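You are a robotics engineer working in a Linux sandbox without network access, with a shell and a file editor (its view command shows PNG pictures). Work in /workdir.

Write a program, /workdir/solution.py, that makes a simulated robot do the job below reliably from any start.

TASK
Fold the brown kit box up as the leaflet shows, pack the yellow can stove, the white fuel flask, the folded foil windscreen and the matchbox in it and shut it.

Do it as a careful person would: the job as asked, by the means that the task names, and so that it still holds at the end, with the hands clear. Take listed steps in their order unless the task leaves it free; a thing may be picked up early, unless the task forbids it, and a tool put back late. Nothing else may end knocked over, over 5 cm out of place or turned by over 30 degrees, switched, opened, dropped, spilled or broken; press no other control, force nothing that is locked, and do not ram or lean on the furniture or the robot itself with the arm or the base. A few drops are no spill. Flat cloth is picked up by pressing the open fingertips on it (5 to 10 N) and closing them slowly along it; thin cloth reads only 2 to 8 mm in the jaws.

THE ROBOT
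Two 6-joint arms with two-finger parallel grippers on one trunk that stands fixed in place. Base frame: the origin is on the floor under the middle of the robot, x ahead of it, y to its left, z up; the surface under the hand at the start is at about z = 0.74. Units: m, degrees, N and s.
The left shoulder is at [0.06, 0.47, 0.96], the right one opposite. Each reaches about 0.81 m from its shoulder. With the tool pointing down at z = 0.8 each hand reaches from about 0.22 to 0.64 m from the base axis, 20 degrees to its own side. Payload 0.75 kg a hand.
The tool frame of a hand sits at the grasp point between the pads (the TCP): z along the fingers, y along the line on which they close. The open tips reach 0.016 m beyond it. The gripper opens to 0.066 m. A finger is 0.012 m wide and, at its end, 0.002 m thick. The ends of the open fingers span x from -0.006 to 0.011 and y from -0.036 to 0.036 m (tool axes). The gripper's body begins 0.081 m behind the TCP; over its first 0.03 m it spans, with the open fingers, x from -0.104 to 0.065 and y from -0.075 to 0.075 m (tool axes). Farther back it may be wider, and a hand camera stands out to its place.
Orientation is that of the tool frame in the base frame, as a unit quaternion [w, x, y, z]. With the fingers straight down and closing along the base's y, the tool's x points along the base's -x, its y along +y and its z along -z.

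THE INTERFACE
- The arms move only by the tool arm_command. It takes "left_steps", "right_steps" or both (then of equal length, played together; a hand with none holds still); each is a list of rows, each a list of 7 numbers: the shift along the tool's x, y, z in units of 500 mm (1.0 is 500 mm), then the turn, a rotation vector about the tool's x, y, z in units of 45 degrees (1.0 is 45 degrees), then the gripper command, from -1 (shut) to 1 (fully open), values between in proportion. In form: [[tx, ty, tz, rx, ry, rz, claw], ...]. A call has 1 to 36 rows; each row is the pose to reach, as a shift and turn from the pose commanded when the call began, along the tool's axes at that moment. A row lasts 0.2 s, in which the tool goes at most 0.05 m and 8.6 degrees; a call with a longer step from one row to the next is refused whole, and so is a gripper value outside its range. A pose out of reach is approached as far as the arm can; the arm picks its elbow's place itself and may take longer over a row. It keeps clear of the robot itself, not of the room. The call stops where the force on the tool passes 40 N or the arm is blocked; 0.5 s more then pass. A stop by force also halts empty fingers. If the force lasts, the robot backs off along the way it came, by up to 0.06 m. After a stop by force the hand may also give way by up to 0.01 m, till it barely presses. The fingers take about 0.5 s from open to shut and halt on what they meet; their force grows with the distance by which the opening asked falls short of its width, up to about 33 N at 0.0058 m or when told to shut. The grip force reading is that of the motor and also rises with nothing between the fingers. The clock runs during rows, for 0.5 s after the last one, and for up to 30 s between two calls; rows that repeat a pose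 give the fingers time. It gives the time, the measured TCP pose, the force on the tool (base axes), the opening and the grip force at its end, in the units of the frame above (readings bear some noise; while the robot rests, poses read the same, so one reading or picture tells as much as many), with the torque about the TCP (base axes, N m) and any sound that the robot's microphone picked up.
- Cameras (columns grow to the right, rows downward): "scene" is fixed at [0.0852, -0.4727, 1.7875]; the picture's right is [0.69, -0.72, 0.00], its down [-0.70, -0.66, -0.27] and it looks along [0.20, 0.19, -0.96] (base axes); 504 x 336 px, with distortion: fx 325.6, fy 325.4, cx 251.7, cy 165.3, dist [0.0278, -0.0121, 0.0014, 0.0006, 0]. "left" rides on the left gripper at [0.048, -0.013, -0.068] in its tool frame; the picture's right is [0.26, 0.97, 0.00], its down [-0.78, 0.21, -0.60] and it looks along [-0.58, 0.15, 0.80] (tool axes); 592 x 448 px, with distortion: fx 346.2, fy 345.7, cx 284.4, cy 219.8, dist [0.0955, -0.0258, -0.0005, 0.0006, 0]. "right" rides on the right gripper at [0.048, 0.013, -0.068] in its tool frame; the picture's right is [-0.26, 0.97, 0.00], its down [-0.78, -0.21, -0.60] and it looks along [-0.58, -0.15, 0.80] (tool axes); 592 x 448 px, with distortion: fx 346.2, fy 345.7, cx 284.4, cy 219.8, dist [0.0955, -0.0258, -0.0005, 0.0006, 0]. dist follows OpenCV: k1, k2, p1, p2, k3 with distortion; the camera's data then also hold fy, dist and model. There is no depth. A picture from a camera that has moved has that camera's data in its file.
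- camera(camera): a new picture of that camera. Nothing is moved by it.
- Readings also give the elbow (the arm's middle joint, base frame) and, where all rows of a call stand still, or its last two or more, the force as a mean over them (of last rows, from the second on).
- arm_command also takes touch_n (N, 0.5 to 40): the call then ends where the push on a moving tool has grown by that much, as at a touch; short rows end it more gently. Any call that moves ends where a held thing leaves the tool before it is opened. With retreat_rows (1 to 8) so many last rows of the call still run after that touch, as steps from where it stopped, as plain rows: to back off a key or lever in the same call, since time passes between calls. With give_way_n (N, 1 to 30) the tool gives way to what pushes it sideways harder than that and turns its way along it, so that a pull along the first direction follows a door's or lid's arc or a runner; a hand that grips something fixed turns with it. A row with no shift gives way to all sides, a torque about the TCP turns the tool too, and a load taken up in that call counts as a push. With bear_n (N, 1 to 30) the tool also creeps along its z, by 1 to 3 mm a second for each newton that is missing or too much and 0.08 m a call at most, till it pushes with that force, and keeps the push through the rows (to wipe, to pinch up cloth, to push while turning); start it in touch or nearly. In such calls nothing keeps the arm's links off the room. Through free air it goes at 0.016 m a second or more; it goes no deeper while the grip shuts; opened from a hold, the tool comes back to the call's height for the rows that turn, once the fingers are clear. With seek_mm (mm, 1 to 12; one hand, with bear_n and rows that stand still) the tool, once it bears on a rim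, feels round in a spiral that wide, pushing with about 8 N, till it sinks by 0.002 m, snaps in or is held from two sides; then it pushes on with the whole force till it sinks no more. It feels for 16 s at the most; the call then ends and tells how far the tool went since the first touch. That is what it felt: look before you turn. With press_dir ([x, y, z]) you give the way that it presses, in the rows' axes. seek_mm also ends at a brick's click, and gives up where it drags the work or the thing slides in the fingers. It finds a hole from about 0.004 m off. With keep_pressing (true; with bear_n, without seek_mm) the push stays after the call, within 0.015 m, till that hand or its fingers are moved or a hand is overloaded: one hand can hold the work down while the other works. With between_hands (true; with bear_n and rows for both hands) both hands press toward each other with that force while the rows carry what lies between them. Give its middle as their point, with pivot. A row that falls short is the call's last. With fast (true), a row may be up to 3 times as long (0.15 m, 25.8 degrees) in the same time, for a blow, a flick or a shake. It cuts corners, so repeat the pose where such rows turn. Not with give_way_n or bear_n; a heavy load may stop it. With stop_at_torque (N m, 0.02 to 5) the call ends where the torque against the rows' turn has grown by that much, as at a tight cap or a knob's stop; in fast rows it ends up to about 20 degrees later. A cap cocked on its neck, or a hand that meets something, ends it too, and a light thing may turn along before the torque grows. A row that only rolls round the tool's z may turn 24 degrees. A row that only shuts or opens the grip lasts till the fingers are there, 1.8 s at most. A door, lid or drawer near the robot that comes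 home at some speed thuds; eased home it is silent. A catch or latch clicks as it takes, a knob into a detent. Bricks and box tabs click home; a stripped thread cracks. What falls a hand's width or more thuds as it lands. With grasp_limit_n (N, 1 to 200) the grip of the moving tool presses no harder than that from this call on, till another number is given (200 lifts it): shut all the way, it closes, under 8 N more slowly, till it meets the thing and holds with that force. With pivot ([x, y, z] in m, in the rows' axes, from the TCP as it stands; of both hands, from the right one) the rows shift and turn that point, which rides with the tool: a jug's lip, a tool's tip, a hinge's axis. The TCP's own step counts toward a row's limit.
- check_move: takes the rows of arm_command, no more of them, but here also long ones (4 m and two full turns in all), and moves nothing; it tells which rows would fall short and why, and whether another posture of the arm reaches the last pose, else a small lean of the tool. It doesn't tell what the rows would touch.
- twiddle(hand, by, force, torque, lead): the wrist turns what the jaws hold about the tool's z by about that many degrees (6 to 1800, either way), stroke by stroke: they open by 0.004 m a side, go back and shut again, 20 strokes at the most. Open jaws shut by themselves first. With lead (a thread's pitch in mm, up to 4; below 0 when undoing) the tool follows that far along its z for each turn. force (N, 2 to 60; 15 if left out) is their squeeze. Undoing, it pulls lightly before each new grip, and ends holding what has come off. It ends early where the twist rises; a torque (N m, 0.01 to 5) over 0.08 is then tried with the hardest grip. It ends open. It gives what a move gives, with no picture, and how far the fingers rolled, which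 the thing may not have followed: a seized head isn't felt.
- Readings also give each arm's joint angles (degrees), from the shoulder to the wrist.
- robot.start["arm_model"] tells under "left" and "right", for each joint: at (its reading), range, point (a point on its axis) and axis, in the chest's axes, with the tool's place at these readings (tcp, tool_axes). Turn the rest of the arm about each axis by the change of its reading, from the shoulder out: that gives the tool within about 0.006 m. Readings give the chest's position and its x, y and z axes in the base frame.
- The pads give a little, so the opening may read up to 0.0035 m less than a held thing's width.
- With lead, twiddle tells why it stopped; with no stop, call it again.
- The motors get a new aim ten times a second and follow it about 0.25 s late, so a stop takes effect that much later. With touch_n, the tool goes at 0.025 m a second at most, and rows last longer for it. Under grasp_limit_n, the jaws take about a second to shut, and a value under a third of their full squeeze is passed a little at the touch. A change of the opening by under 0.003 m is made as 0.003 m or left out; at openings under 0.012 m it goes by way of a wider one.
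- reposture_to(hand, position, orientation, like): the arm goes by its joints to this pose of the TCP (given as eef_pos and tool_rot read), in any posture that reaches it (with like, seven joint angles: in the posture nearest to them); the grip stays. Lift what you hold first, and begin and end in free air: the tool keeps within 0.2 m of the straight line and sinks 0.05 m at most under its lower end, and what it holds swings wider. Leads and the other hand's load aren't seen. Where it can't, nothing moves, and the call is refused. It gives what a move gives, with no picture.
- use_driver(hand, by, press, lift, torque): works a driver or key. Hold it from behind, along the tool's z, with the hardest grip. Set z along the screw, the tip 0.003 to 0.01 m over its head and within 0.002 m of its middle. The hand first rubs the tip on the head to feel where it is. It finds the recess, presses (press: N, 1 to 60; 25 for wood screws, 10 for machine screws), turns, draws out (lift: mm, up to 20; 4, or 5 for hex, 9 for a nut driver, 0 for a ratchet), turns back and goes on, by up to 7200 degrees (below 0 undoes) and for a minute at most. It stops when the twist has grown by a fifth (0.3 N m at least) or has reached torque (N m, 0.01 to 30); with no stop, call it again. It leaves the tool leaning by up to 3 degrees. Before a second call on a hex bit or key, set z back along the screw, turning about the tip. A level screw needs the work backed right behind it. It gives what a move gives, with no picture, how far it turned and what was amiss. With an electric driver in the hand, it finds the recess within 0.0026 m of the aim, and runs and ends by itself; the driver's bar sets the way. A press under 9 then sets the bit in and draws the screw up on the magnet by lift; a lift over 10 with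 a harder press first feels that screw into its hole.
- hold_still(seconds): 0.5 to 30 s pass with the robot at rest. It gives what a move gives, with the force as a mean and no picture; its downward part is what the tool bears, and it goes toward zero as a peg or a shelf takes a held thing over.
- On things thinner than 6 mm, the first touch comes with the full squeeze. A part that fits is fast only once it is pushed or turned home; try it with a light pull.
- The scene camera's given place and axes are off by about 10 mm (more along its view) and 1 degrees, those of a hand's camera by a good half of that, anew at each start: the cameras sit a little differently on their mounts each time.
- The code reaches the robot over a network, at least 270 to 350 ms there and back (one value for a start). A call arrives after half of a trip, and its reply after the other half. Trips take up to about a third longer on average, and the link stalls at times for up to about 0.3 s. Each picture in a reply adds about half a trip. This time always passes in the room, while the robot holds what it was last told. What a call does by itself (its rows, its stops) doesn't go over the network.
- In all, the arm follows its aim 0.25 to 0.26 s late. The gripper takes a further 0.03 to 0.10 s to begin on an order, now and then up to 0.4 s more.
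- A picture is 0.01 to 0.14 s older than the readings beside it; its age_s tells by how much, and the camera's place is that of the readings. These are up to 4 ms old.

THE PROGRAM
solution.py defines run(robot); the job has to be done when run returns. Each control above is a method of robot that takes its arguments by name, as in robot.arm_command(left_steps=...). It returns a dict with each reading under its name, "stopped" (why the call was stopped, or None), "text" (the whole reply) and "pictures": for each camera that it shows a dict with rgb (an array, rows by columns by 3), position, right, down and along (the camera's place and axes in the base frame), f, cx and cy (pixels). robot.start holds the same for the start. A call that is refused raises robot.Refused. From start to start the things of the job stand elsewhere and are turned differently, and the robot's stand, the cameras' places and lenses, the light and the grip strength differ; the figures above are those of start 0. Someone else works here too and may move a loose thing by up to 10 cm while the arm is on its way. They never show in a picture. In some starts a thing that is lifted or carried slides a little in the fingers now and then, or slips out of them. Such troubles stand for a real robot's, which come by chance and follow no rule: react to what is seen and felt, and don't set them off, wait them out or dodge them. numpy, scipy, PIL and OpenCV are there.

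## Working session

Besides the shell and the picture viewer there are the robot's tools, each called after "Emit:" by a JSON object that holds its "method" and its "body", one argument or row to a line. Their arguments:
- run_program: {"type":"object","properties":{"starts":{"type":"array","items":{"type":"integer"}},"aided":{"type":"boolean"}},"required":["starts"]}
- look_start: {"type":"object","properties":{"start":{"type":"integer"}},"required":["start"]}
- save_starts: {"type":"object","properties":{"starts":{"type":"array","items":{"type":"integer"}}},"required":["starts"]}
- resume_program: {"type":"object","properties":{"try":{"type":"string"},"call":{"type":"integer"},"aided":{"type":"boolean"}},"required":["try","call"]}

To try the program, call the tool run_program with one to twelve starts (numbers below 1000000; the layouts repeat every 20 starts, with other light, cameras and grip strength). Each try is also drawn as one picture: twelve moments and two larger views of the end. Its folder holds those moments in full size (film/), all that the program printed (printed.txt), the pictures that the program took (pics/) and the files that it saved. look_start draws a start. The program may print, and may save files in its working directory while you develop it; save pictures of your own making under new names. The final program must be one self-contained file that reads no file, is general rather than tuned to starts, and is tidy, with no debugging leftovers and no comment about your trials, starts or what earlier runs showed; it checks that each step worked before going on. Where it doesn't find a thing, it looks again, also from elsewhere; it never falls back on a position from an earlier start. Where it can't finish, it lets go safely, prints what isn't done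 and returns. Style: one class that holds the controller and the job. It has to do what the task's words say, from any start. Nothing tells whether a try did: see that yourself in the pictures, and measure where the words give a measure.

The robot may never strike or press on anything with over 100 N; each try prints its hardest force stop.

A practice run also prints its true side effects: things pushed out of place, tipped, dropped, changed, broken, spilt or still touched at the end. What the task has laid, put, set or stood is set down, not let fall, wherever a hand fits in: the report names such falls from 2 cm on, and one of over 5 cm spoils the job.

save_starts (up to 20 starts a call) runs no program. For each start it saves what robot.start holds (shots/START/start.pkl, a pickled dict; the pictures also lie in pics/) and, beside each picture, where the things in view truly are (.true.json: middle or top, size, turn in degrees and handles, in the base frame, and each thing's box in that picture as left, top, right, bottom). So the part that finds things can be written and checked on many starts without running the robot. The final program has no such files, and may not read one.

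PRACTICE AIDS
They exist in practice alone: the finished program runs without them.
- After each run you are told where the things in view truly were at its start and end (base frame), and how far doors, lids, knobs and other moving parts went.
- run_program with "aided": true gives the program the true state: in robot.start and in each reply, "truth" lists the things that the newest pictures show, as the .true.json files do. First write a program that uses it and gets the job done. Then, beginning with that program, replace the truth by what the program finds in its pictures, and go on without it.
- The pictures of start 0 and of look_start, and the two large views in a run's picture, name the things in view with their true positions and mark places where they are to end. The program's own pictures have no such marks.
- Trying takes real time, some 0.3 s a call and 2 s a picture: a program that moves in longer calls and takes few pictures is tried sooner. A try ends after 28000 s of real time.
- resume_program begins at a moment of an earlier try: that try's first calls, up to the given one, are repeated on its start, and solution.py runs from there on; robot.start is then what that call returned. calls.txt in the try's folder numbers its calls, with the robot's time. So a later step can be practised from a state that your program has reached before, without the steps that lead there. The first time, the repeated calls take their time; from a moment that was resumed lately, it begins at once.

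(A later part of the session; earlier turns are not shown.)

View /workdir/v/sc0.png

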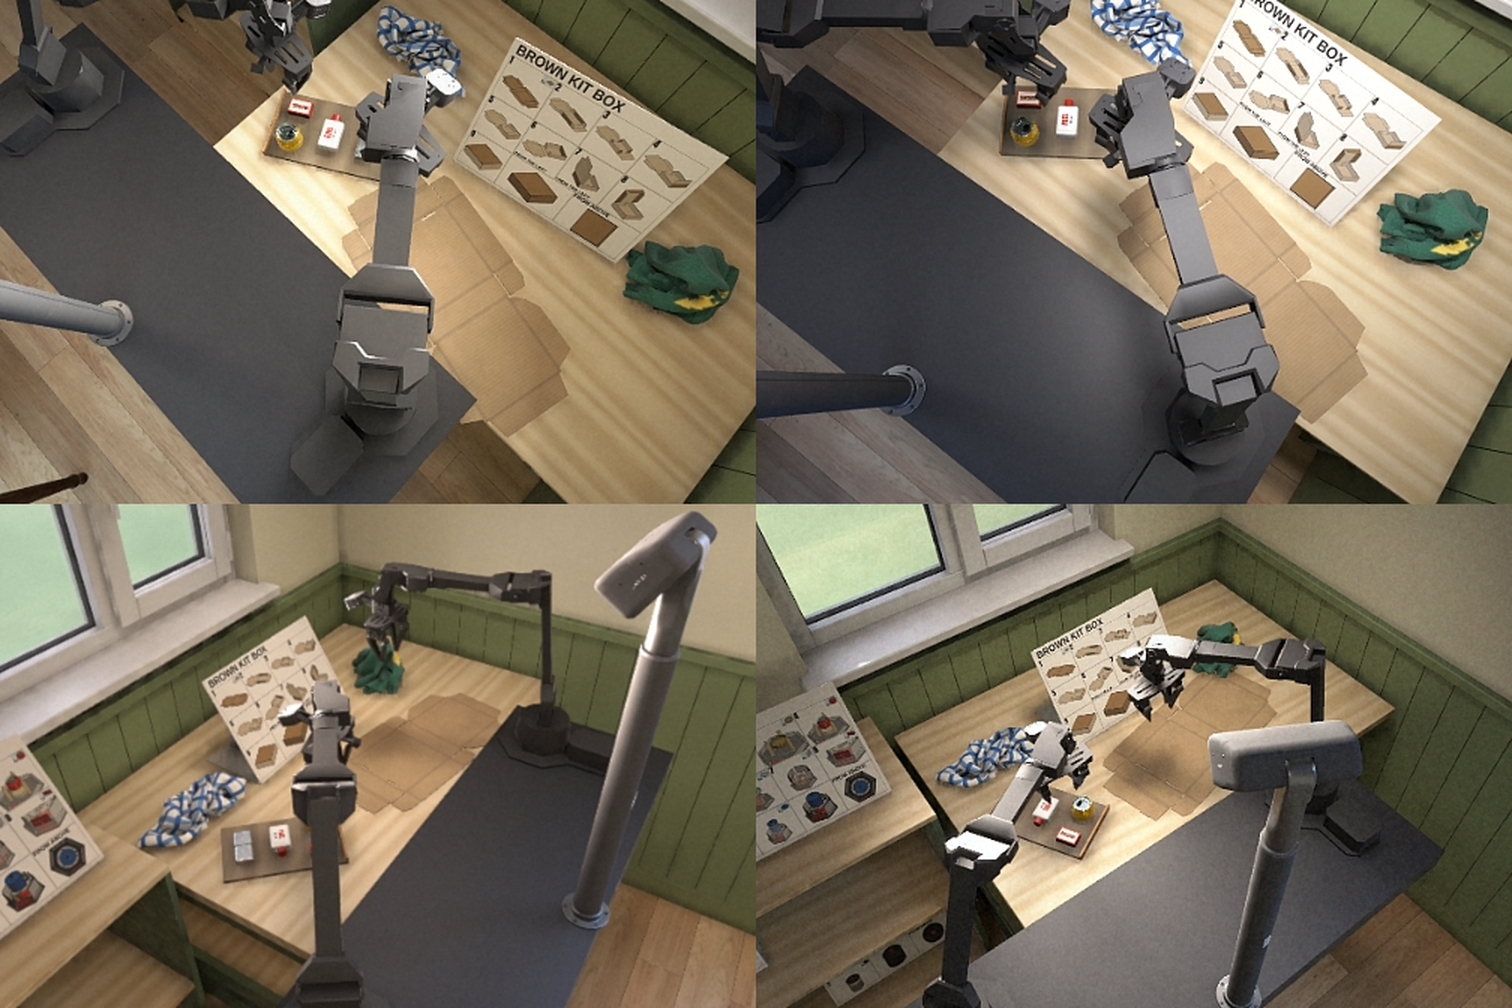

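View /workdir/v/sc4.png

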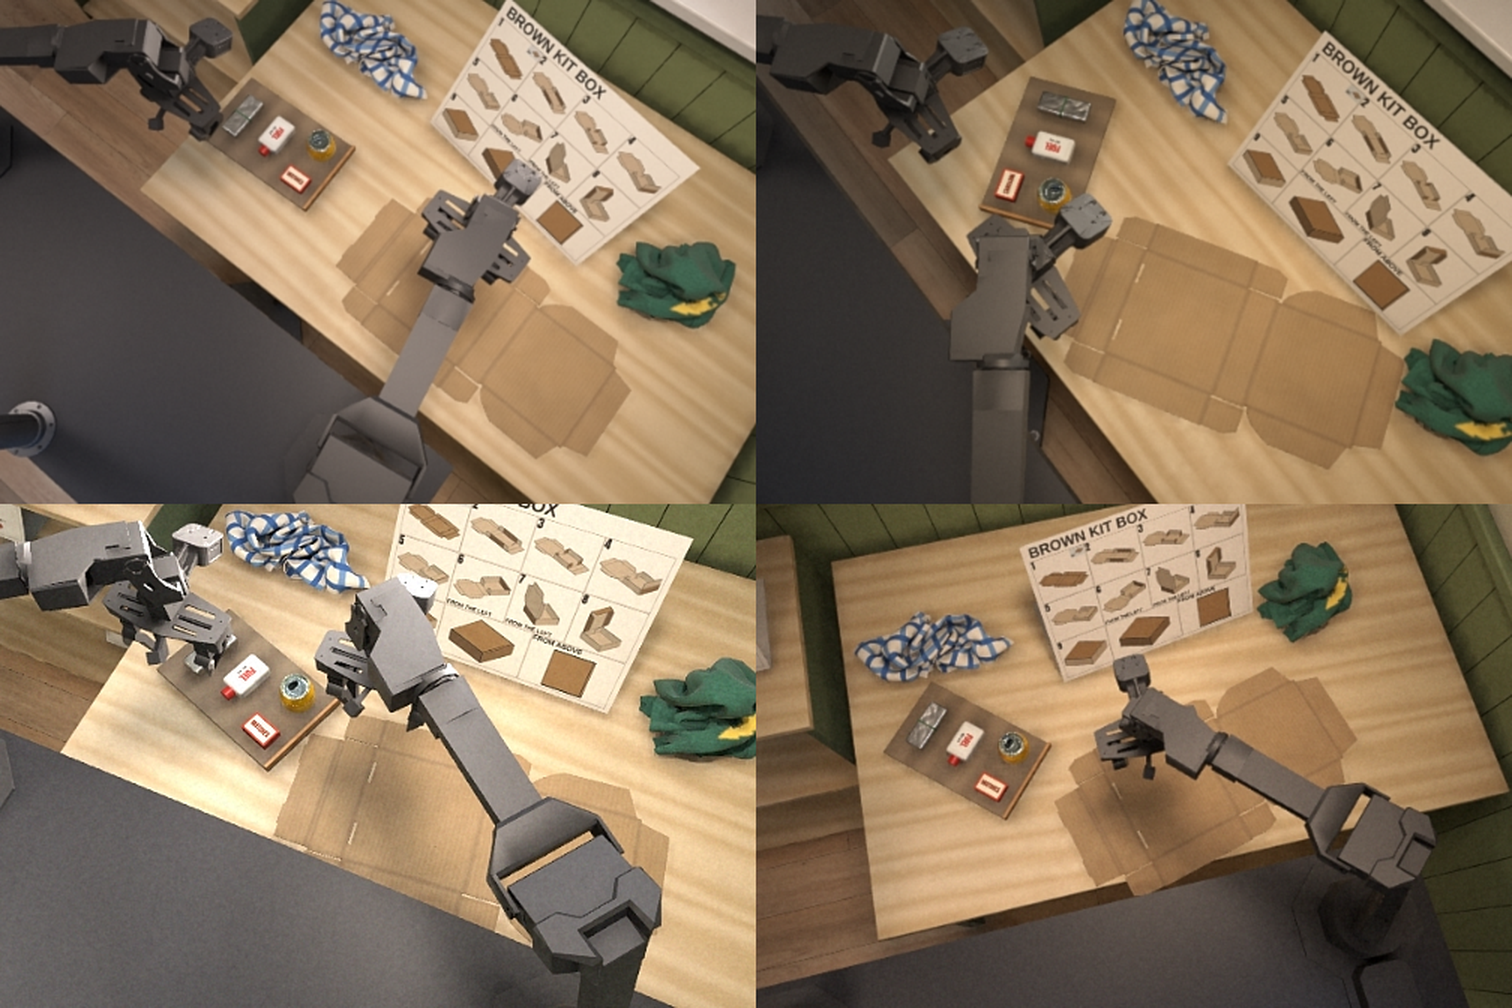

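View /workdir/v/sc8.png

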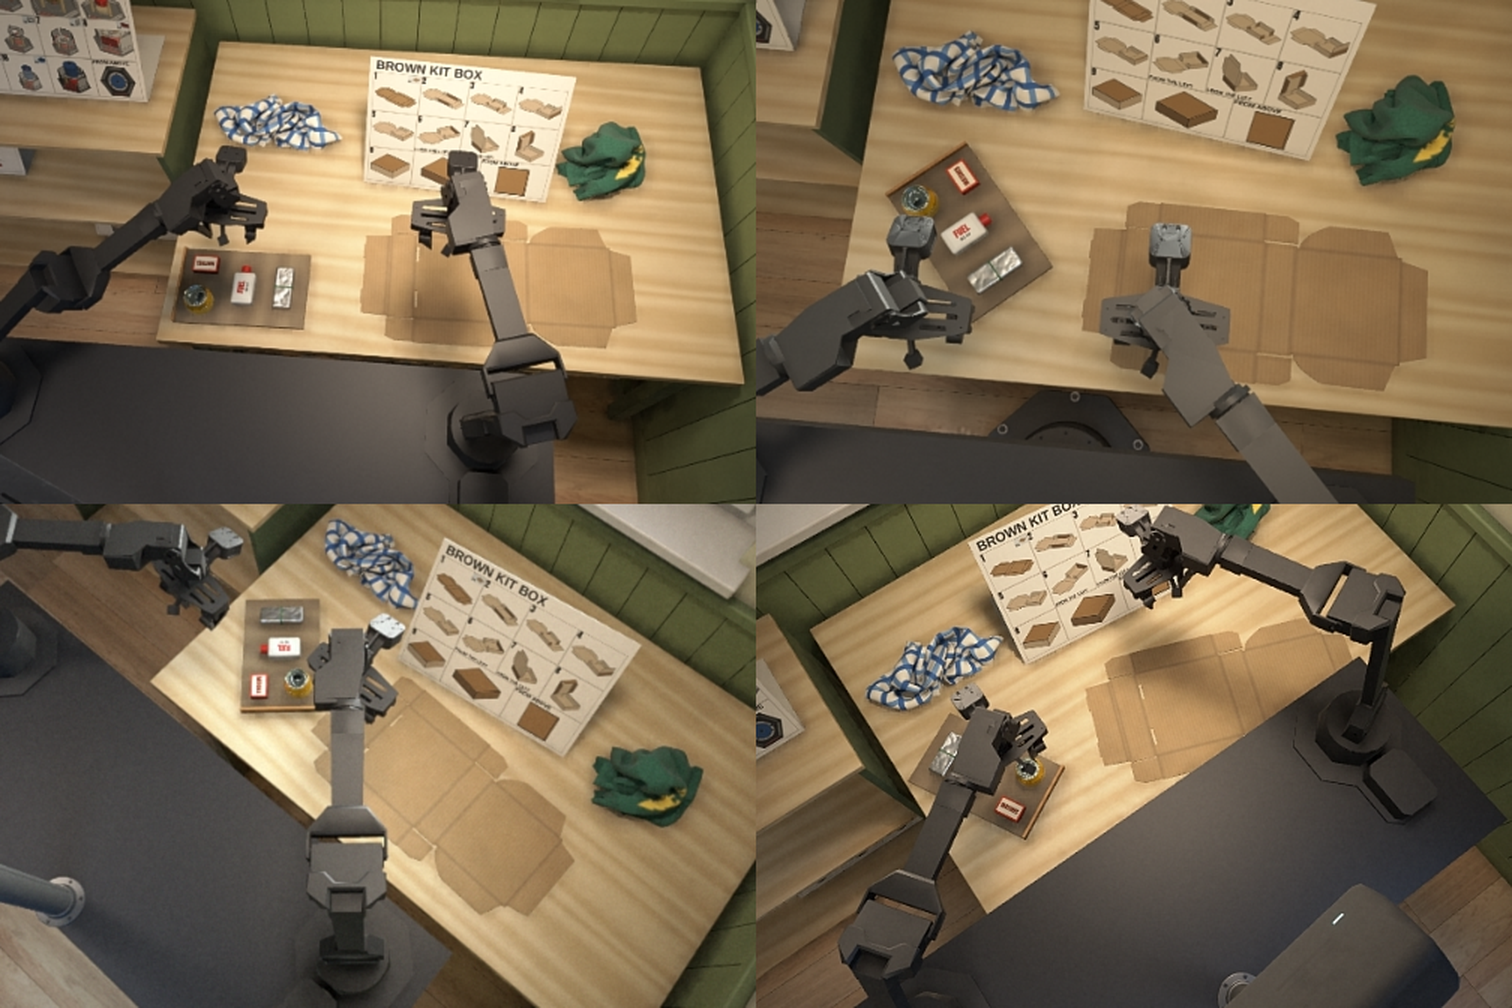

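View /workdir/v/sc12.png

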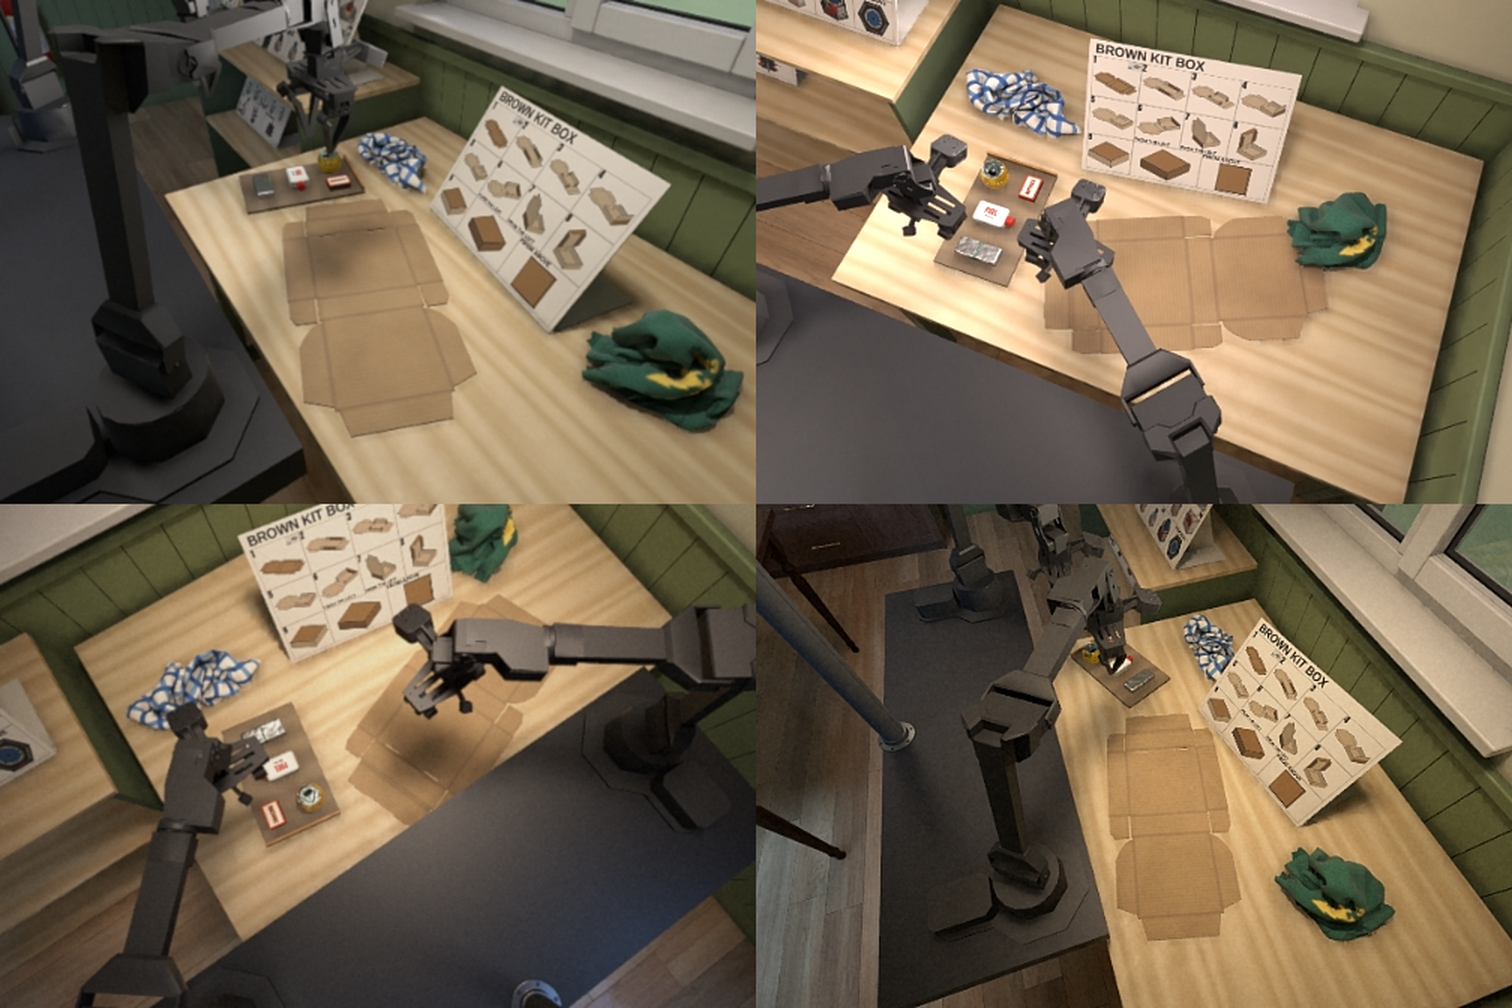

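View /workdir/v/sc16.png

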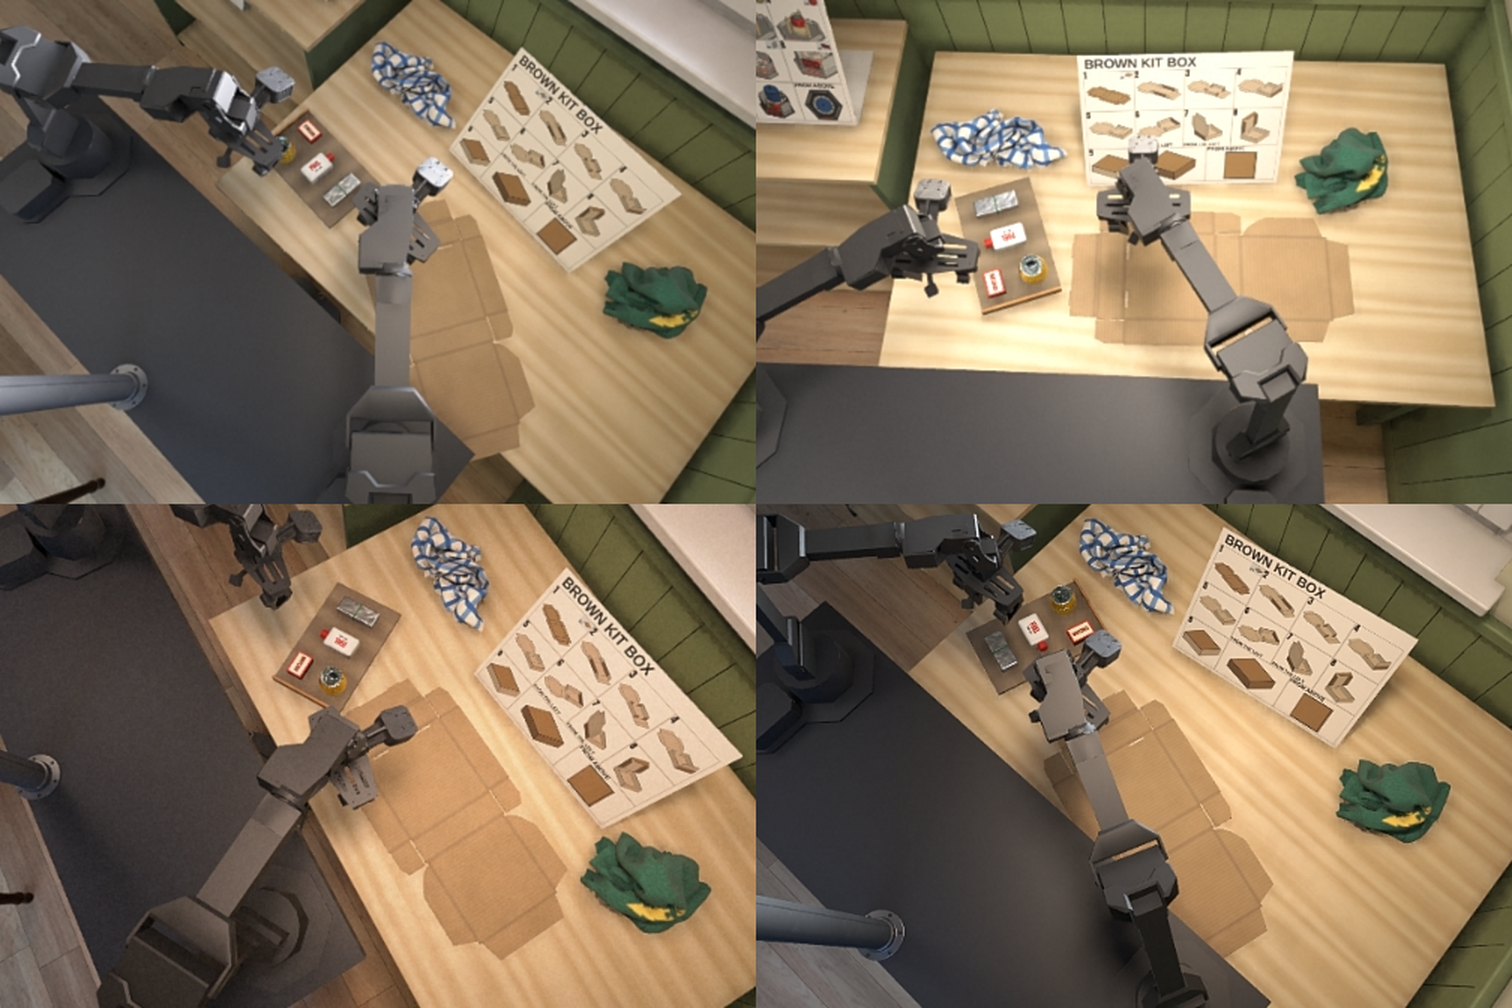

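```bash
cd /workdir; python3 - <<'E'
import json, numpy as np
for i in [5,9]:
    th={}
    for c in ['scene','left','right']:
        for t in json.load(open(f'/workdir/shots/{i}/pics/000_{c}.true.json'))['things']:
            th[t['name']]=t
    b=th['brown kit box']; c=np.array(b['centre']); 
    ax=np.array(th['brown kit box front wall']['axis']); yaw=np.arctan2(ax[1],ax[0])
    R=np.array([[np.cos(yaw),-np.sin(yaw),0],[np.sin(yaw),np.cos(yaw),0],[0,0,1]])
    print(i,np.degrees(yaw))
    for n,t in th.items():
        if 'pivot' in t:
            print(n, 'c',np.round(R.T@(np.array(t['centre'])-c),3),'piv',np.round(R.T@(np.array(t['pivot'])-c),3),'ax',np.round(R.T@np.array(t['axis']),2), 'h',[np.round(R.T@(np.array(h)-c),3) for h in t.get('handles',[])], t['shut_open'],t['now'])
        else: print(t)
E
```

```text
5 28.610459665965216
{'name': 'brown kit box', 'centre': [0.48, -0.262, 0.741], 'size': [0.193, 0.193, 0.003], 'yaw': -151.0, 'tilt': 0, 'foot_top_z': [0.74, 0.743], 'box': [110, 82, 326, 269]}
{'name': 'yellow can stove', 'centre': [0.453, 0.041, 0.772], 'size': [0.058, 0.058, 0.045], 'yaw': 124.0, 'tilt': 0, 'foot_top_z': [0.749, 0.794], 'box': [441, 89, 512, 141]}
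{'name': 'brown kit box inside', 'top': [0.481, -0.263, 0.743], 'size': [0.166, 0.156], 'yaw': -151.0}
{'name': 'white fuel flask', 'centre': [0.505, 0.125, 0.761], 'size': [0.086, 0.046, 0.024], 'yaw': 124.0, 'tilt': 0, 'foot_top_z': [0.749, 0.773], 'box': [512, 106, 594, 149]}
{'name': 'folded foil windscreen', 'centre': [0.576, 0.172, 0.758], 'size': [0.095, 0.04, 0.018], 'yaw': 124.0, 'tilt': 0, 'foot_top_z': [0.749, 0.767]}
{'name': 'matchbox', 'centre': [0.405, 0.112, 0.757], 'size': [0.053, 0.036, 0.017], 'yaw': -146.0, 'tilt': 0, 'foot_top_z': [0.749, 0.766], 'box': [513, 13, 588, 87]}
brown kit box right front ear c [-0.123  0.123  0.   ] piv [-0.123  0.093  0.   ] ax [1. 0. 0.] h [array([-0.119,  0.146,  0.   ])] [90.0, 0.0] -0.0
{'name': 'kit goods board', 'centre': [0.501, 0.122, 0.75], 'size': [0.17, 0.28, 0.021], 'yaw': 124.0, 'tilt': 0, 'foot_top_z': [0.74, 0.761], 'box': [401, -21, 601, 153]}
brown kit box inner wall c [0.    0.182 0.   ] piv [-0.     0.156  0.   ] ax [1. 0. 0.] h [array([0. , 0.2, 0. ])] [90.0, 0.0] 0.0
brown kit box wall top c [0.001 0.153 0.   ] piv [-0.     0.149  0.   ] ax [1. 0. 0.] h [] [90.0, 0.0] 0.0
brown kit box front wall c [-0.     0.123  0.   ] piv [0.    0.097 0.   ] ax [1. 0. 0.] h [] [90.0, 0.0] -0.0
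brown kit box right side c [-0.123 -0.     0.   ] piv [-0.097  0.     0.   ] ax [0. 1. 0.] h [] [90.0, 0.0] 0.0
brown kit box left front ear c [0.123 0.123 0.   ] piv [0.124 0.093 0.   ] ax [1. 0. 0.] h [array([0.112, 0.145, 0.   ])] [90.0, 0.0] -0.0
brown kit box left side c [0.123 0.    0.   ] piv [ 0.097 -0.     0.   ] ax [-0. -1.  0.] h [] [90.0, 0.0] 0.0
brown kit box right back ear c [-0.123 -0.122  0.   ] piv [-0.124 -0.093  0.   ] ax [-1. -0.  0.] h [array([-0.119, -0.145,  0.   ])] [90.0, 0.0] 0.0
9 -1.1457628381751035
{'name': 'brown kit box', 'centre': [0.448, -0.284, 0.741], 'size': [0.193, 0.193, 0.003], 'yaw': 179.0, 'tilt': 0, 'foot_top_z': [0.74, 0.743], 'box': [103, -11, 353, 221]}
{'name': 'yellow can stove', 'centre': [0.558, 0.227, 0.772], 'size': [0.058, 0.058, 0.045], 'yaw': -50.0, 'tilt': 0, 'foot_top_z': [0.749, 0.794]}
{'name': 'brown kit box inside', 'top': [0.448, -0.286, 0.743], 'size': [0.166, 0.156], 'yaw': 179.0}
{'name': 'white fuel flask', 'centre': [0.516, 0.139, 0.761], 'size': [0.086, 0.046, 0.024], 'yaw': -50.0, 'tilt': 0, 'foot_top_z': [0.749, 0.773]}
{'name': 'folded foil windscreen', 'centre': [0.451, 0.084, 0.758], 'size': [0.095, 0.04, 0.018], 'yaw': -50.0, 'tilt': 0, 'foot_top_z': [0.749, 0.767]}
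{'name': 'matchbox', 'centre': [0.613, 0.163, 0.757], 'size': [0.053, 0.036, 0.017], 'yaw': 40.0, 'tilt': 0, 'foot_top_z': [0.749, 0.766]}
brown kit box right front ear c [-0.122  0.123  0.   ] piv [-0.123  0.094  0.   ] ax [1. 0. 0.] h [array([-0.118,  0.145,  0.   ])] [90.0, 0.0] -0.0
brown kit box right side c [-0.123 -0.     0.   ] piv [-0.096  0.     0.   ] ax [0. 1. 0.] h [] [90.0, 0.0] 0.0
brown kit box front wall c [0.001 0.123 0.   ] piv [0.    0.096 0.   ] ax [1. 0. 0.] h [] [90.0, 0.0] -0.0
brown kit box wall top c [0.001 0.153 0.   ] piv [0.    0.149 0.   ] ax [1. 0. 0.] h [] [90.0, 0.0] -0.0
brown kit box inner wall c [0.    0.182 0.   ] piv [0.001 0.156 0.   ] ax [1. 0. 0.] h [array([0.001, 0.201, 0.   ])] [90.0, 0.0] -0.0
{'name': 'kit goods board', 'centre': [0.52, 0.142, 0.75], 'size': [0.17, 0.28, 0.021], 'yaw': -50.0, 'tilt': 0, 'foot_top_z': [0.74, 0.761], 'box': [543, 36, 599, 125]}
brown kit box right back ear c [-0.123 -0.122  0.   ] piv [-0.123 -0.093  0.   ] ax [-1. -0.  0.] h [array([-0.118, -0.145,  0.   ])] [90.0, 0.0] 0.0
brown kit box back wall c [ 0.    -0.123  0.   ] piv [ 0.001 -0.097  0.   ] ax [-1. -0.  0.] h [] [90.0, 0.0] -0.0
brown kit box left front ear c [0.124 0.122 0.   ] piv [0.124 0.094 0.   ] ax [1. 0. 0.] h [array([0.113, 0.145, 0.   ])] [90.0, 0.0] -0.0
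brown kit box left side c [ 0.124 -0.001  0.   ] piv [ 0.097 -0.     0.   ] ax [ 0. -1.  0.] h [] [90.0, 0.0] 0.0
```

```bash
cd /workdir; cat > solution.py <<'E'
import numpy as np, json
from scipy.spatial.transform import Rotation as Rot
from PIL import Image
def q2R(q): return Rot.from_quat([q[1],q[2],q[3],q[0]]).as_matrix()
DOWN=np.diag([-1.,1,-1])
def Rz(a): return Rot.from_euler('z',a,degrees=True).as_matrix()
def Ry(a): return Rot.from_euler('y',a,degrees=True).as_matrix()
class C:
    def __init__(s,robot):
        s.r=robot; s.o=robot.start
        s.p={h:np.array(s.o[h+'_eef_pos']) for h in('left','right')}
        s.R={h:q2R(s.o[h+'_tool_rot']) for h in('left','right')}
    def go(s,h,p,R,g=1,**k):
        d=s.R[h].T@(np.array(p)-s.p[h]); rv=Rot.from_matrix(s.R[h].T@R).as_rotvec(degrees=True)
        n=int(max(np.linalg.norm(d)/.04,np.linalg.norm(rv)/8,1))+1
        rows=[[*(d*(i+1)/n/.5),*(rv*(i+1)/n/45),g] for i in range(n)]
        s.o=s.r.arm_command(**{h+'_steps':rows},**k); s.p[h]=np.array(p,float); s.R[h]=R
        print(s.o['text']); print('cmd',p, list(s.o['pictures']))
def run(robot):
    c=C(robot)
    print(robot.start.keys()); print(json.dumps(robot.start.get('truth'))[:6000])
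    print([a for a in dir(robot) if not a.startswith('__')])
    for y in(-.2,-.3,-.4):
        for x,z in((.5,.98),(.52,.92)):
            c.go('right',[x,y,z],Ry(-10)@DOWN)
            o=robot.camera(camera='right')
    print(o)
    c.go('right',[.35,-.6,1.05],DOWN)
    robot.camera(camera='scene')
E
```

```text
(no output)
```

Emit:
{"method": "run_program", "body": {
  "starts": [17],
  "aided": true
}}

```text
start 17: the program ran to its end; ended at 15 s after 14 calls; force stops 0; side effects: none; picture: runs/002_start17/film.png
truly, at the start (base frame, m): brown kit box middle [0.409, -0.329, 0.741], turned -179.0 degrees; yellow can stove middle [0.402, -0.044, 0.772], turned 110.0 degrees; brown kit box inside top [0.409, -0.331, 0.743], turned -179.0 degrees; white fuel flask middle [0.473, 0.025, 0.761], turned 110.0 degrees; folded foil windscreen middle [0.553, 0.054, 0.758], turned 110.0 degrees; matchbox middle [0.373, 0.036, 0.757], turned -160.0 degrees; brown kit box front wall middle [0.407, -0.206, 0.741], turned to -0.0 degrees (shut 90.0, open 0.0); brown kit box wall top middle [0.406, -0.176, 0.741], turned to -0.0 degrees (shut 90.0, open 0.0); brown kit box right side middle [0.286, -0.331, 0.741], turned to 0.0 degrees (shut 90.0, open 0.0); brown kit box inner wall middle [0.405, -0.146, 0.741], turned to -0.0 degrees (shut 90.0, open 0.0); brown kit box right front ear middle [0.284, -0.209, 0.741], turned to -0.0 degrees (shut 90.0, open 0.0); brown kit box left side middle [0.532, -0.326, 0.741], turned to 0.0 degrees (shut 90.0, open 0.0); brown kit box left front ear middle [0.53, -0.204, 0.741], turned to -0.0 degrees (shut 90.0, open 0.0); brown kit box back wall middle [0.412, -0.452, 0.741], turned to -0.0 degrees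 (shut 90.0, open 0.0); brown kit box right back ear middle [0.289, -0.454, 0.741], turned to 0.0 degrees (shut 90.0, open 0.0); brown kit box left back ear middle [0.535, -0.449, 0.741], turned to 0.0 degrees (shut 90.0, open 0.0)
truly, at the end (base frame, m): brown kit box middle [0.409, -0.329, 0.741], turned -179.0 degrees; yellow can stove middle [0.402, -0.044, 0.772], turned 110.0 degrees; brown kit box inside top [0.409, -0.331, 0.743], turned -179.0 degrees; white fuel flask middle [0.473, 0.025, 0.761], turned 110.0 degrees; folded foil windscreen middle [0.553, 0.054, 0.758], turned 110.0 degrees; matchbox middle [0.373, 0.036, 0.757], turned -160.0 degrees; brown kit box right lid wing middle [0.301, -0.576, 0.741], turned to 0.0 degrees (shut 90.0, open 0.0); brown kit box lid middle [0.414, -0.57, 0.741], turned to 0.0 degrees (shut 90.0, open 0.0); brown kit box lid flap middle [0.416, -0.684, 0.741], turned to 0.0 degrees (shut 90.0, open 0.0); brown kit box right back ear middle [0.289, -0.454, 0.741], turned to 0.0 degrees (shut 90.0, open 0.0); brown kit box back wall middle [0.412, -0.452, 0.741], turned to -0.0 degrees (shut 90.0, open 0.0); brown kit box left lid wing middle [0.527, -0.571, 0.741], turned to 0.0 degrees (shut 90.0, open 0.0); kit goods board middle [0.468, 0.023, 0.75], turned 110.0 degrees; brown kit box left back ear middle [0.535, -0.449, 0.741], turned to 0.0 degrees (shut 90.0, open 0.0); brown kit box inner wall middle [0.405, -0.146, 0.741], turned to -0.0 degrees (shut 90.0, open 0.0); brown kit box wall top middle [0.406, -0.176, 0.741], turned to -0.0 degrees (shut 90.0, open 0.0)
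truly, parts that move: brown kit box front wall turns from 90 (shut) to 0 (open) degrees: -0 at the start, -0 to -0 on the way, -0 at the end; brown kit box wall top turns from 90 (shut) to 0 (open) degrees: -0 at the start, -0 to -0 on the way, -0 at the end; brown kit box right side turns from 90 (shut) to 0 (open) degrees: 0 at the start, 0 to 0 on the way, 0 at the end; brown kit box inner wall turns from 90 (shut) to 0 (open) degrees: -0 at the start, -0 to -0 on the way, -0 at the end; brown kit box right front ear turns from 90 (shut) to 0 (open) degrees: -0 at the start, -0 to -0 on the way, -0 at the end; brown kit box left side turns from 90 (shut) to 0 (open) degrees: 0 at the start, 0 to 0 on the way, 0 at the end; brown kit box left front ear turns from 90 (shut) to 0 (open) degrees: -0 at the start, -0 to -0 on the way, -0 at the end; brown kit box back wall turns from 90 (shut) to 0 (open) degrees: -0 at the start, -0 to -0 on the way, -0 at the end
'turns', 'axis': [-1.0, -0.02, 0.0], 'pivot': [0.287, -0.425, 0.741], 'now': 0.0, 'shut_open': [90.0, 0.0]}, {'name': 'brown kit box right side', 'centre': [0.286, -0.331, 0.741], 'moves': 'turns', 'axis': [-0.02, 1.0, 0.0], 'pivot': [0.313, -0.331, 0.741], 'now': 0.0, 'shut_open': [90.0, 0.0]}], 'pictures': {'right': {'position': array([ 0.4635, -0.3846,  0.9831]), 'right': array([0.2514, 0.9665, 0.0517]), 'down': array([ 0.6563, -0.2095,  0.7248]), 'along': array([ 0.7114, -0.1483, -0.687 ]), 'f': 346.2, 'cx': 284.4, 'cy': 219.8, 'fy': 345.7, 'dist': array([ 0.0955, -0.0258, -0.0005,  0.0006,  0.    ]), 'model': 'radial', 'age_s': 0.043, 'rgb': array([[[165, 133,  91],
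        [166, 131,  91],
        [163, 129,  91],
        ...,
        [199, 168, 127],
        [201, 171, 132],
        [202, 173, 132]],

       [[160, 127,  87],
        [159, 128,  85],
        [160, 131,  87],
        ...,
        [198, 170, 128],
        [201, 173, 131],
        [199, 169, 129]],

       [[157, 125,  82],
        [160, 127,  85],
        [160, 128,  87],
        ...,
        [200, 171, 129],
        [199, 170, 125],
        [201, 169, 126]],

       ...,

       [[  9,   5,   1],
        [ 11,   9,   3],
        [ 13,  12,   7],
        ...,
        [ 12,   8,   4],
        [ 13,  11,   8],
        [  8,   1,   0]],

       [[ 10,   6,   1],
        [ 15,  13,   5],
        [ 17,  15,   9],
        ...,
        [ 10,  10,   4],
        [  9,   8,   4],
        [  7,   3,   1]],

       [[ 12,   7,   2],
        [ 15,  12,   5],
        [ 17,  15,   8],
        ...,
        [  8,   9,   1],
        [ 11,   9,   4],
        [ 14,   9,   7]]], shape=(448, 592, 3), dtype=uint8)}}}
t: 13.9
left_eef_pos: [0.285, 0.0487, 1.0569]
left_tool_rot: [-0.006, 0.003, 1.0, 0.009]
left_contact_force: [0.8, -1.2, 0.3]
left_wrist_torque: [0.07, -0.01, 0.02]
left_width: 0.066
left_finger_force: 0.0
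left_joint angles: [61.8, 26.5, 0.0, 52.9, 0.2, 101.8, 61.5]
left_elbow: [0.1481, 0.305, 1.202]
right_eef_pos: [0.3495, -0.5982, 1.0408]
right_tool_rot: [-0.004, 0.002, 1.0, 0.012]
right_contact_force: [0.9, 0.5, -4.2]
right_wrist_torque: [-0.03, -0.06, -0.06]
right_width: 0.066
right_finger_force: 0.0
right_joint angles: [-24.6, -7.3, 0.0, 102.0, 1.0, 86.3, -24.5]
right_elbow: [0.0789, -0.479, 1.265]
right joints allow a turn about the tool's z of: [200.0, -150.0]
chest position: [-0.0001, 0.0, 0.9599]
chest axes: [[1.0, 0.0, 0.0], [0.0, 1.0, 0.0], [0.0, 0.0, 1.0]]
cmd [0.35, -0.6, 1.05] []
```

```bash
cd /workdir; ls runs runs/002_start17 runs/002_start17/*/; cat runs/002_start17/calls.txt; head -c 1500 runs/002_start17/printed.txt; grep -n -E "right_eef_pos|^cmd|right_tool_rot|right_contact" runs/002_start17/printed.txt | cut -c1-150 | head -40; sed -n 3p runs/002_start17/printed.txt
```

```text
runs:
002_start17

runs/002_start17:
calls.txt
film
film.png
pics
printed.txt
solution.py

runs/002_start17/film/:
00_0s.png
01_0s.png
02_5s.png
03_5s.png
04_5s.png
05_11s.png
06_11s.png
07_14s.png
08_14s.png
09_14s.png
10_15s.png
11_15s.png

runs/002_start17/pics/:
000_left.json
000_left.png
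000_right.json
000_right.png
000_scene.json
000_scene.png
002_right.json
002_right.png
004_right.json
004_right.png
007_right.json
007_right.png
009_right.json
009_right.png
011_right.json
011_right.png
014_right.json
014_right.png
016_scene.json
016_scene.png
1 1.5 s arm_command
2 1.9 s camera
3 3.3 s arm_command
4 3.7 s camera
5 5.3 s arm_command
6 5.6 s camera
7 7.1 s arm_command
8 7.5 s camera
9 9.1 s arm_command
10 9.4 s camera
11 10.9 s arm_command
12 11.3 s camera
13 13.9 s arm_command
14 14.3 s camera
dict_keys(['stopped', 'text', 't', 'left_eef_pos', 'left_tool_rot', 'left_contact_force', 'left_wrist_torque', 'left_width', 'left_finger_force', 'left_joint angles', 'left_elbow', 'right_eef_pos', 'right_tool_rot', 'right_contact_force', 'right_wrist_torque', 'right_width', 'right_finger_force', 'right_joint angles', 'right_elbow', 'chest position', 'chest axes', 'truth', 'pictures', 'arm_model'])
[{"name": "brown kit box", "centre": [0.409, -0.329, 0.741], "size": [0.193, 0.193, 0.003], "yaw": -179.0, "tilt": 0, "foot_top_z": [0.74, 0.743]}, {"name": "yellow can stove", "centre": [0.402, -0.044, 0.772], "size": [0.058, 0.058, 0.045], "yaw": 110.0, "tilt": 0, "foot_top_z": [0.749, 0.794]}, {"name": "brown kit box inside", "top": [0.409, -0.331, 0.743], "size": [0.166, 0.156], "yaw": -179.0}, {"name": "white fuel flask", "centre": [0.473, 0.025, 0.761], "size": [0.086, 0.046, 0.024], "yaw": 110.0, "tilt": 0, "foot_top_z": [0.749, 0.773]}, {"name": "folded foil windscreen", "centre": [0.553, 0.054, 0.758], "size": [0.095, 0.04, 0.018], "yaw": 110.0, "tilt": 0, "foot_top_z": [0.749, 0.767]}, {"name": "matchbox", "centre": [0.373, 0.036, 0.757], "size": [0.053, 0.036, 0.017], "yaw": -160.0, "tilt": 0, "foot_top_z": [0.749, 0.766]}, {"name": "brown kit box front wall",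 "centre": [0.407, -0.206, 0.741], "moves": "turns", "axis": [1.0, 0.02, 0.0], "pivot": [0.407, -0.232, 0.741], "now": -0.0, "shut_open": [90.0, 0.0]}, {"name": "brown kit box wall top", "centre": [0.406, -0.176, 0.1:dict_keys(['stopped', 'text', 't', 'left_eef_pos', 'left_tool_rot', 'left_contact_force', 'left_wrist_torque', 'left_width', 'left_finger_force', 'l
13:right_eef_pos: [0.498, -0.2034, 0.9801]
14:right_tool_rot: [0.082, 0.0, 0.997, -0.002]
15:right_contact_force: [-9.2, -6.8, -1.5]
24:cmd [0.5, -0.2, 0.98] []
34:right_eef_pos: [0.5192, -0.1965, 0.9256]
35:right_tool_rot: [0.088, 0.001, 0.996, 0.002]
36:right_contact_force: [0.7, 0.3, 3.5]
45:cmd [0.52, -0.2, 0.92] []
55:right_eef_pos: [0.5016, -0.2966, 0.9737]
56:right_tool_rot: [0.082, 0.002, 0.997, -0.003]
57:right_contact_force: [10.4, 5.1, -0.6]
66:cmd [0.5, -0.3, 0.98] []
76:right_eef_pos: [0.5193, -0.296, 0.9254]
77:right_tool_rot: [0.089, 0.001, 0.996, 0.003]
78:right_contact_force: [1.7, 1.0, 3.1]
87:cmd [0.52, -0.3, 0.92] []
97:right_eef_pos: [0.5027, -0.3984, 0.9749]
98:right_tool_rot: [0.082, 0.002, 0.997, 0.001]
99:right_contact_force: [9.4, 1.2, 1.2]
108:cmd [0.5, -0.4, 0.98] []
118:right_eef_pos: [0.5215, -0.3965, 0.9248]
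119:right_tool_rot: [0.089, 0.0, 0.996, 0.003]
120:right_contact_force: [1.1, 0.6, 3.0]
129:cmd [0.52, -0.4, 0.92] []
188:right_eef_pos: [0.3495, -0.5982, 1.0408]
189:right_tool_rot: [-0.004, 0.002, 1.0, 0.012]
190:right_contact_force: [0.9, 0.5, -4.2]
199:cmd [0.35, -0.6, 1.05] []
['Refused', '_answer', '_n', 'start']
```

```bash
cd /workdir; python3 -c "
from PIL import Image
import numpy as np
ims=[np.array(Image.open(f'runs/002_start17/pics/{i:03d}_right.png'))[::-1,::-1,:3] for i in (2,7,11,4,9,14)]
im=np.vstack([np.hstack(ims[:3]),np.hstack(ims[3:])])
Image.fromarray(im).save('v/a.png')
"
```

```text
(no output)
```

View /workdir/v/a.png

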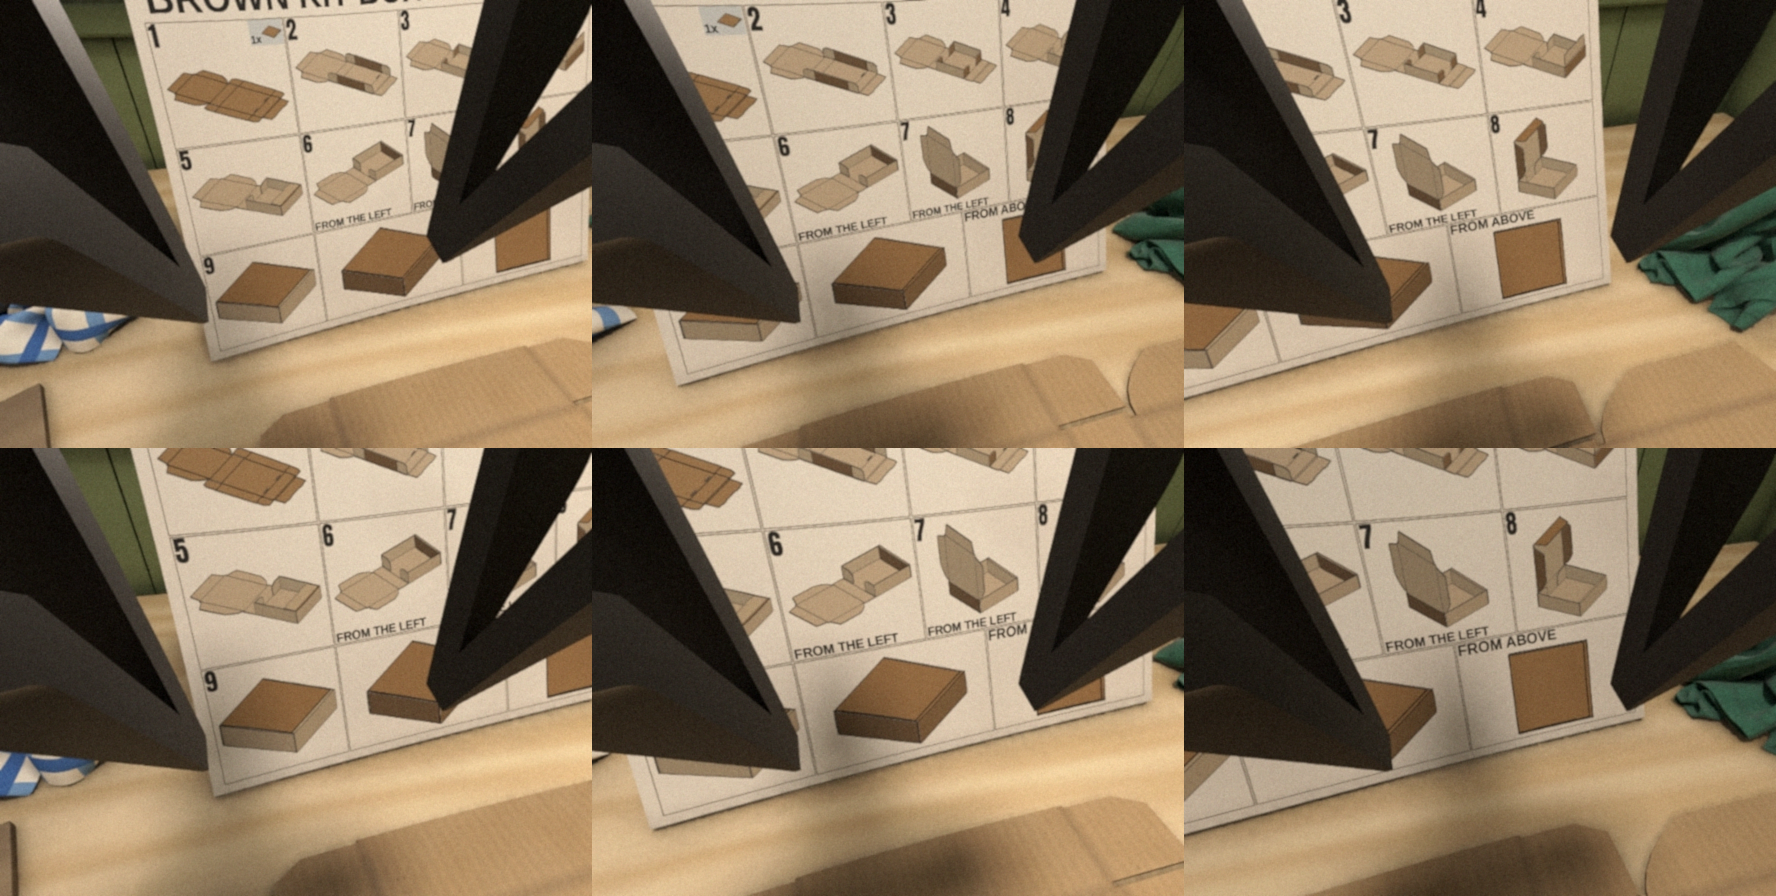

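```bash
cd /workdir; python3 - <<'E'
s=open('solution.py').read()
s=s[:s.index('def run')]
s=s.replace("print(s.o['text']); print('cmd',p, list(s.o['pictures']))","")
s+='''
import pickle
def run(robot):
    c=C(robot); log=[]
    def pic(cam):
        o=robot.camera(camera=cam); log.append(o)
    for y in(-.22,-.3,-.38):
        c.go('right',[.62,y,.98],Ry(-15)@DOWN); pic('right')
    for y in(-.38,-.3,-.22):
        c.go('right',[.6,y,.91],Ry(-15)@DOWN); pic('right')
    for y in(-.2,-.35,-.5,-.62):
        c.go('right',[.42,y,.93],Ry(30)@DOWN,g=1); pic('right')
    for y in(-.62,-.45,-.2):
        for x in (.35,.5):
            c.go('right',[x,y,.82],Ry(30)@DOWN,g=1); pic('right')
    c.go('right',[.35,-.3,1.0],DOWN,g=-1); pic('right'); pic('scene'); pic('left')
    pickle.dump(log,open('log.pkl','wb'))
'''
open('solution.py','w').write(s)
E
```

```text
(no output)
```

Emit:
{"method": "run_program", "body": {
  "starts": [17],
  "aided": true
}}

```text
start 17: the program ran to its end; ended at 39 s after 36 calls; force stops 0; side effects: none; picture: runs/003_start17/film.png
truly, at the start (base frame, m): brown kit box middle [0.409, -0.329, 0.741], turned -179.0 degrees; yellow can stove middle [0.402, -0.044, 0.772], turned 110.0 degrees; brown kit box inside top [0.409, -0.331, 0.743], turned -179.0 degrees; white fuel flask middle [0.473, 0.025, 0.761], turned 110.0 degrees; folded foil windscreen middle [0.553, 0.054, 0.758], turned 110.0 degrees; matchbox middle [0.373, 0.036, 0.757], turned -160.0 degrees; brown kit box front wall middle [0.407, -0.206, 0.741], turned to -0.0 degrees (shut 90.0, open 0.0); brown kit box wall top middle [0.406, -0.176, 0.741], turned to -0.0 degrees (shut 90.0, open 0.0); brown kit box right side middle [0.286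, -0.331, 0.741], turned to 0.0 degrees (shut 90.0, open 0.0); brown kit box inner wall middle [0.405, -0.146, 0.741], turned to -0.0 degrees (shut 90.0, open 0.0); brown kit box right front ear middle [0.284, -0.209, 0.741], turned to -0.0 degrees (shut 90.0, open 0.0); brown kit box left side middle [0.532, -0.326, 0.741], turned to 0.0 degrees (shut 90.0, open 0.0); brown kit box left front ear middle [0.53, -0.204, 0.741], turned to -0.0 degrees (shut 90.0, open 0.0); brown kit box back wall middle [0.412, -0.452, 0.741], turned to -0.0 degrees (shut 90.0, open 0.0); brown kit box right back ear middle [0.289, -0.454, 0.741], turned to 0.0 degrees (shut 90.0, open 0.0); brown kit box left back ear middle [0.535, -0.449, 0.741], turned to 0.0 degrees (shut 90.0, open 0.0)
truly, at the end (base frame, m): brown kit box middle [0.409, -0.329, 0.741], turned -179.0 degrees; yellow can stove middle [0.402, -0.044, 0.772], turned 110.0 degrees; brown kit box inside top [0.409, -0.331, 0.743], turned -179.0 degrees; white fuel flask middle [0.473, 0.025, 0.761], turned 110.0 degrees; folded foil windscreen middle [0.553, 0.054, 0.758], turned 110.0 degrees; matchbox middle [0.373, 0.036, 0.757], turned -160.0 degrees; brown kit box right side middle [0.286, -0.331, 0.741], turned to 0.0 degrees (shut 90.0, open 0.0); brown kit box front wall middle [0.407, -0.206, 0.741], turned to -0.0 degrees (shut 90.0, open 0.0); brown kit box right front ear middle [0.284, -0.209, 0.741], turned to -0.0 degrees (shut 90.0, open 0.0); brown kit box wall top middle [0.406, -0.176, 0.741], turned to -0.0 degrees (shut 90.0, open 0.0); brown kit box back wall middle [0.412, -0.452, 0.741], turned to -0.0 degrees (shut 90.0, open 0.0); brown kit box right back ear middle [0.289, -0.454, 0.741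], turned to 0.0 degrees (shut 90.0, open 0.0); brown kit box inner wall middle [0.405, -0.146, 0.741], turned to -0.0 degrees (shut 90.0, open 0.0); brown kit box left side middle [0.532, -0.326, 0.741], turned to 0.0 degrees (shut 90.0, open 0.0); brown kit box left front ear middle [0.53, -0.204, 0.741], turned to -0.0 degrees (shut 90.0, open 0.0); brown kit box left back ear middle [0.535, -0.449, 0.741], turned to 0.0 degrees (shut 90.0, open 0.0)
truly, parts that move: brown kit box front wall turns from 90 (shut) to 0 (open) degrees: -0 at the start, -0 to -0 on the way, -0 at the end; brown kit box wall top turns from 90 (shut) to 0 (open) degrees: -0 at the start, -0 to -0 on the way, -0 at the end; brown kit box right side turns from 90 (shut) to 0 (open) degrees: 0 at the start, 0 to 0 on the way, 0 at the end; brown kit box inner wall turns from 90 (shut) to 0 (open) degrees: -0 at the start, -0 to -0 on the way, -0 at the end; brown kit box right front ear turns from 90 (shut) to 0 (open) degrees: -0 at the start, -0 to -0 on the way, -0 at the end; brown kit box left side turns from 90 (shut) to 0 (open) degrees: 0 at the start, 0 to 0 on the way, 0 at the end; brown kit box left front ear turns from 90 (shut) to 0 (open) degrees: -0 at the start, -0 to -0 on the way, -0 at the end; brown kit box back wall turns from 90 (shut) to 0 (open) degrees: -0 at the start, -0 to -0 on the way, -0 at the end
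```

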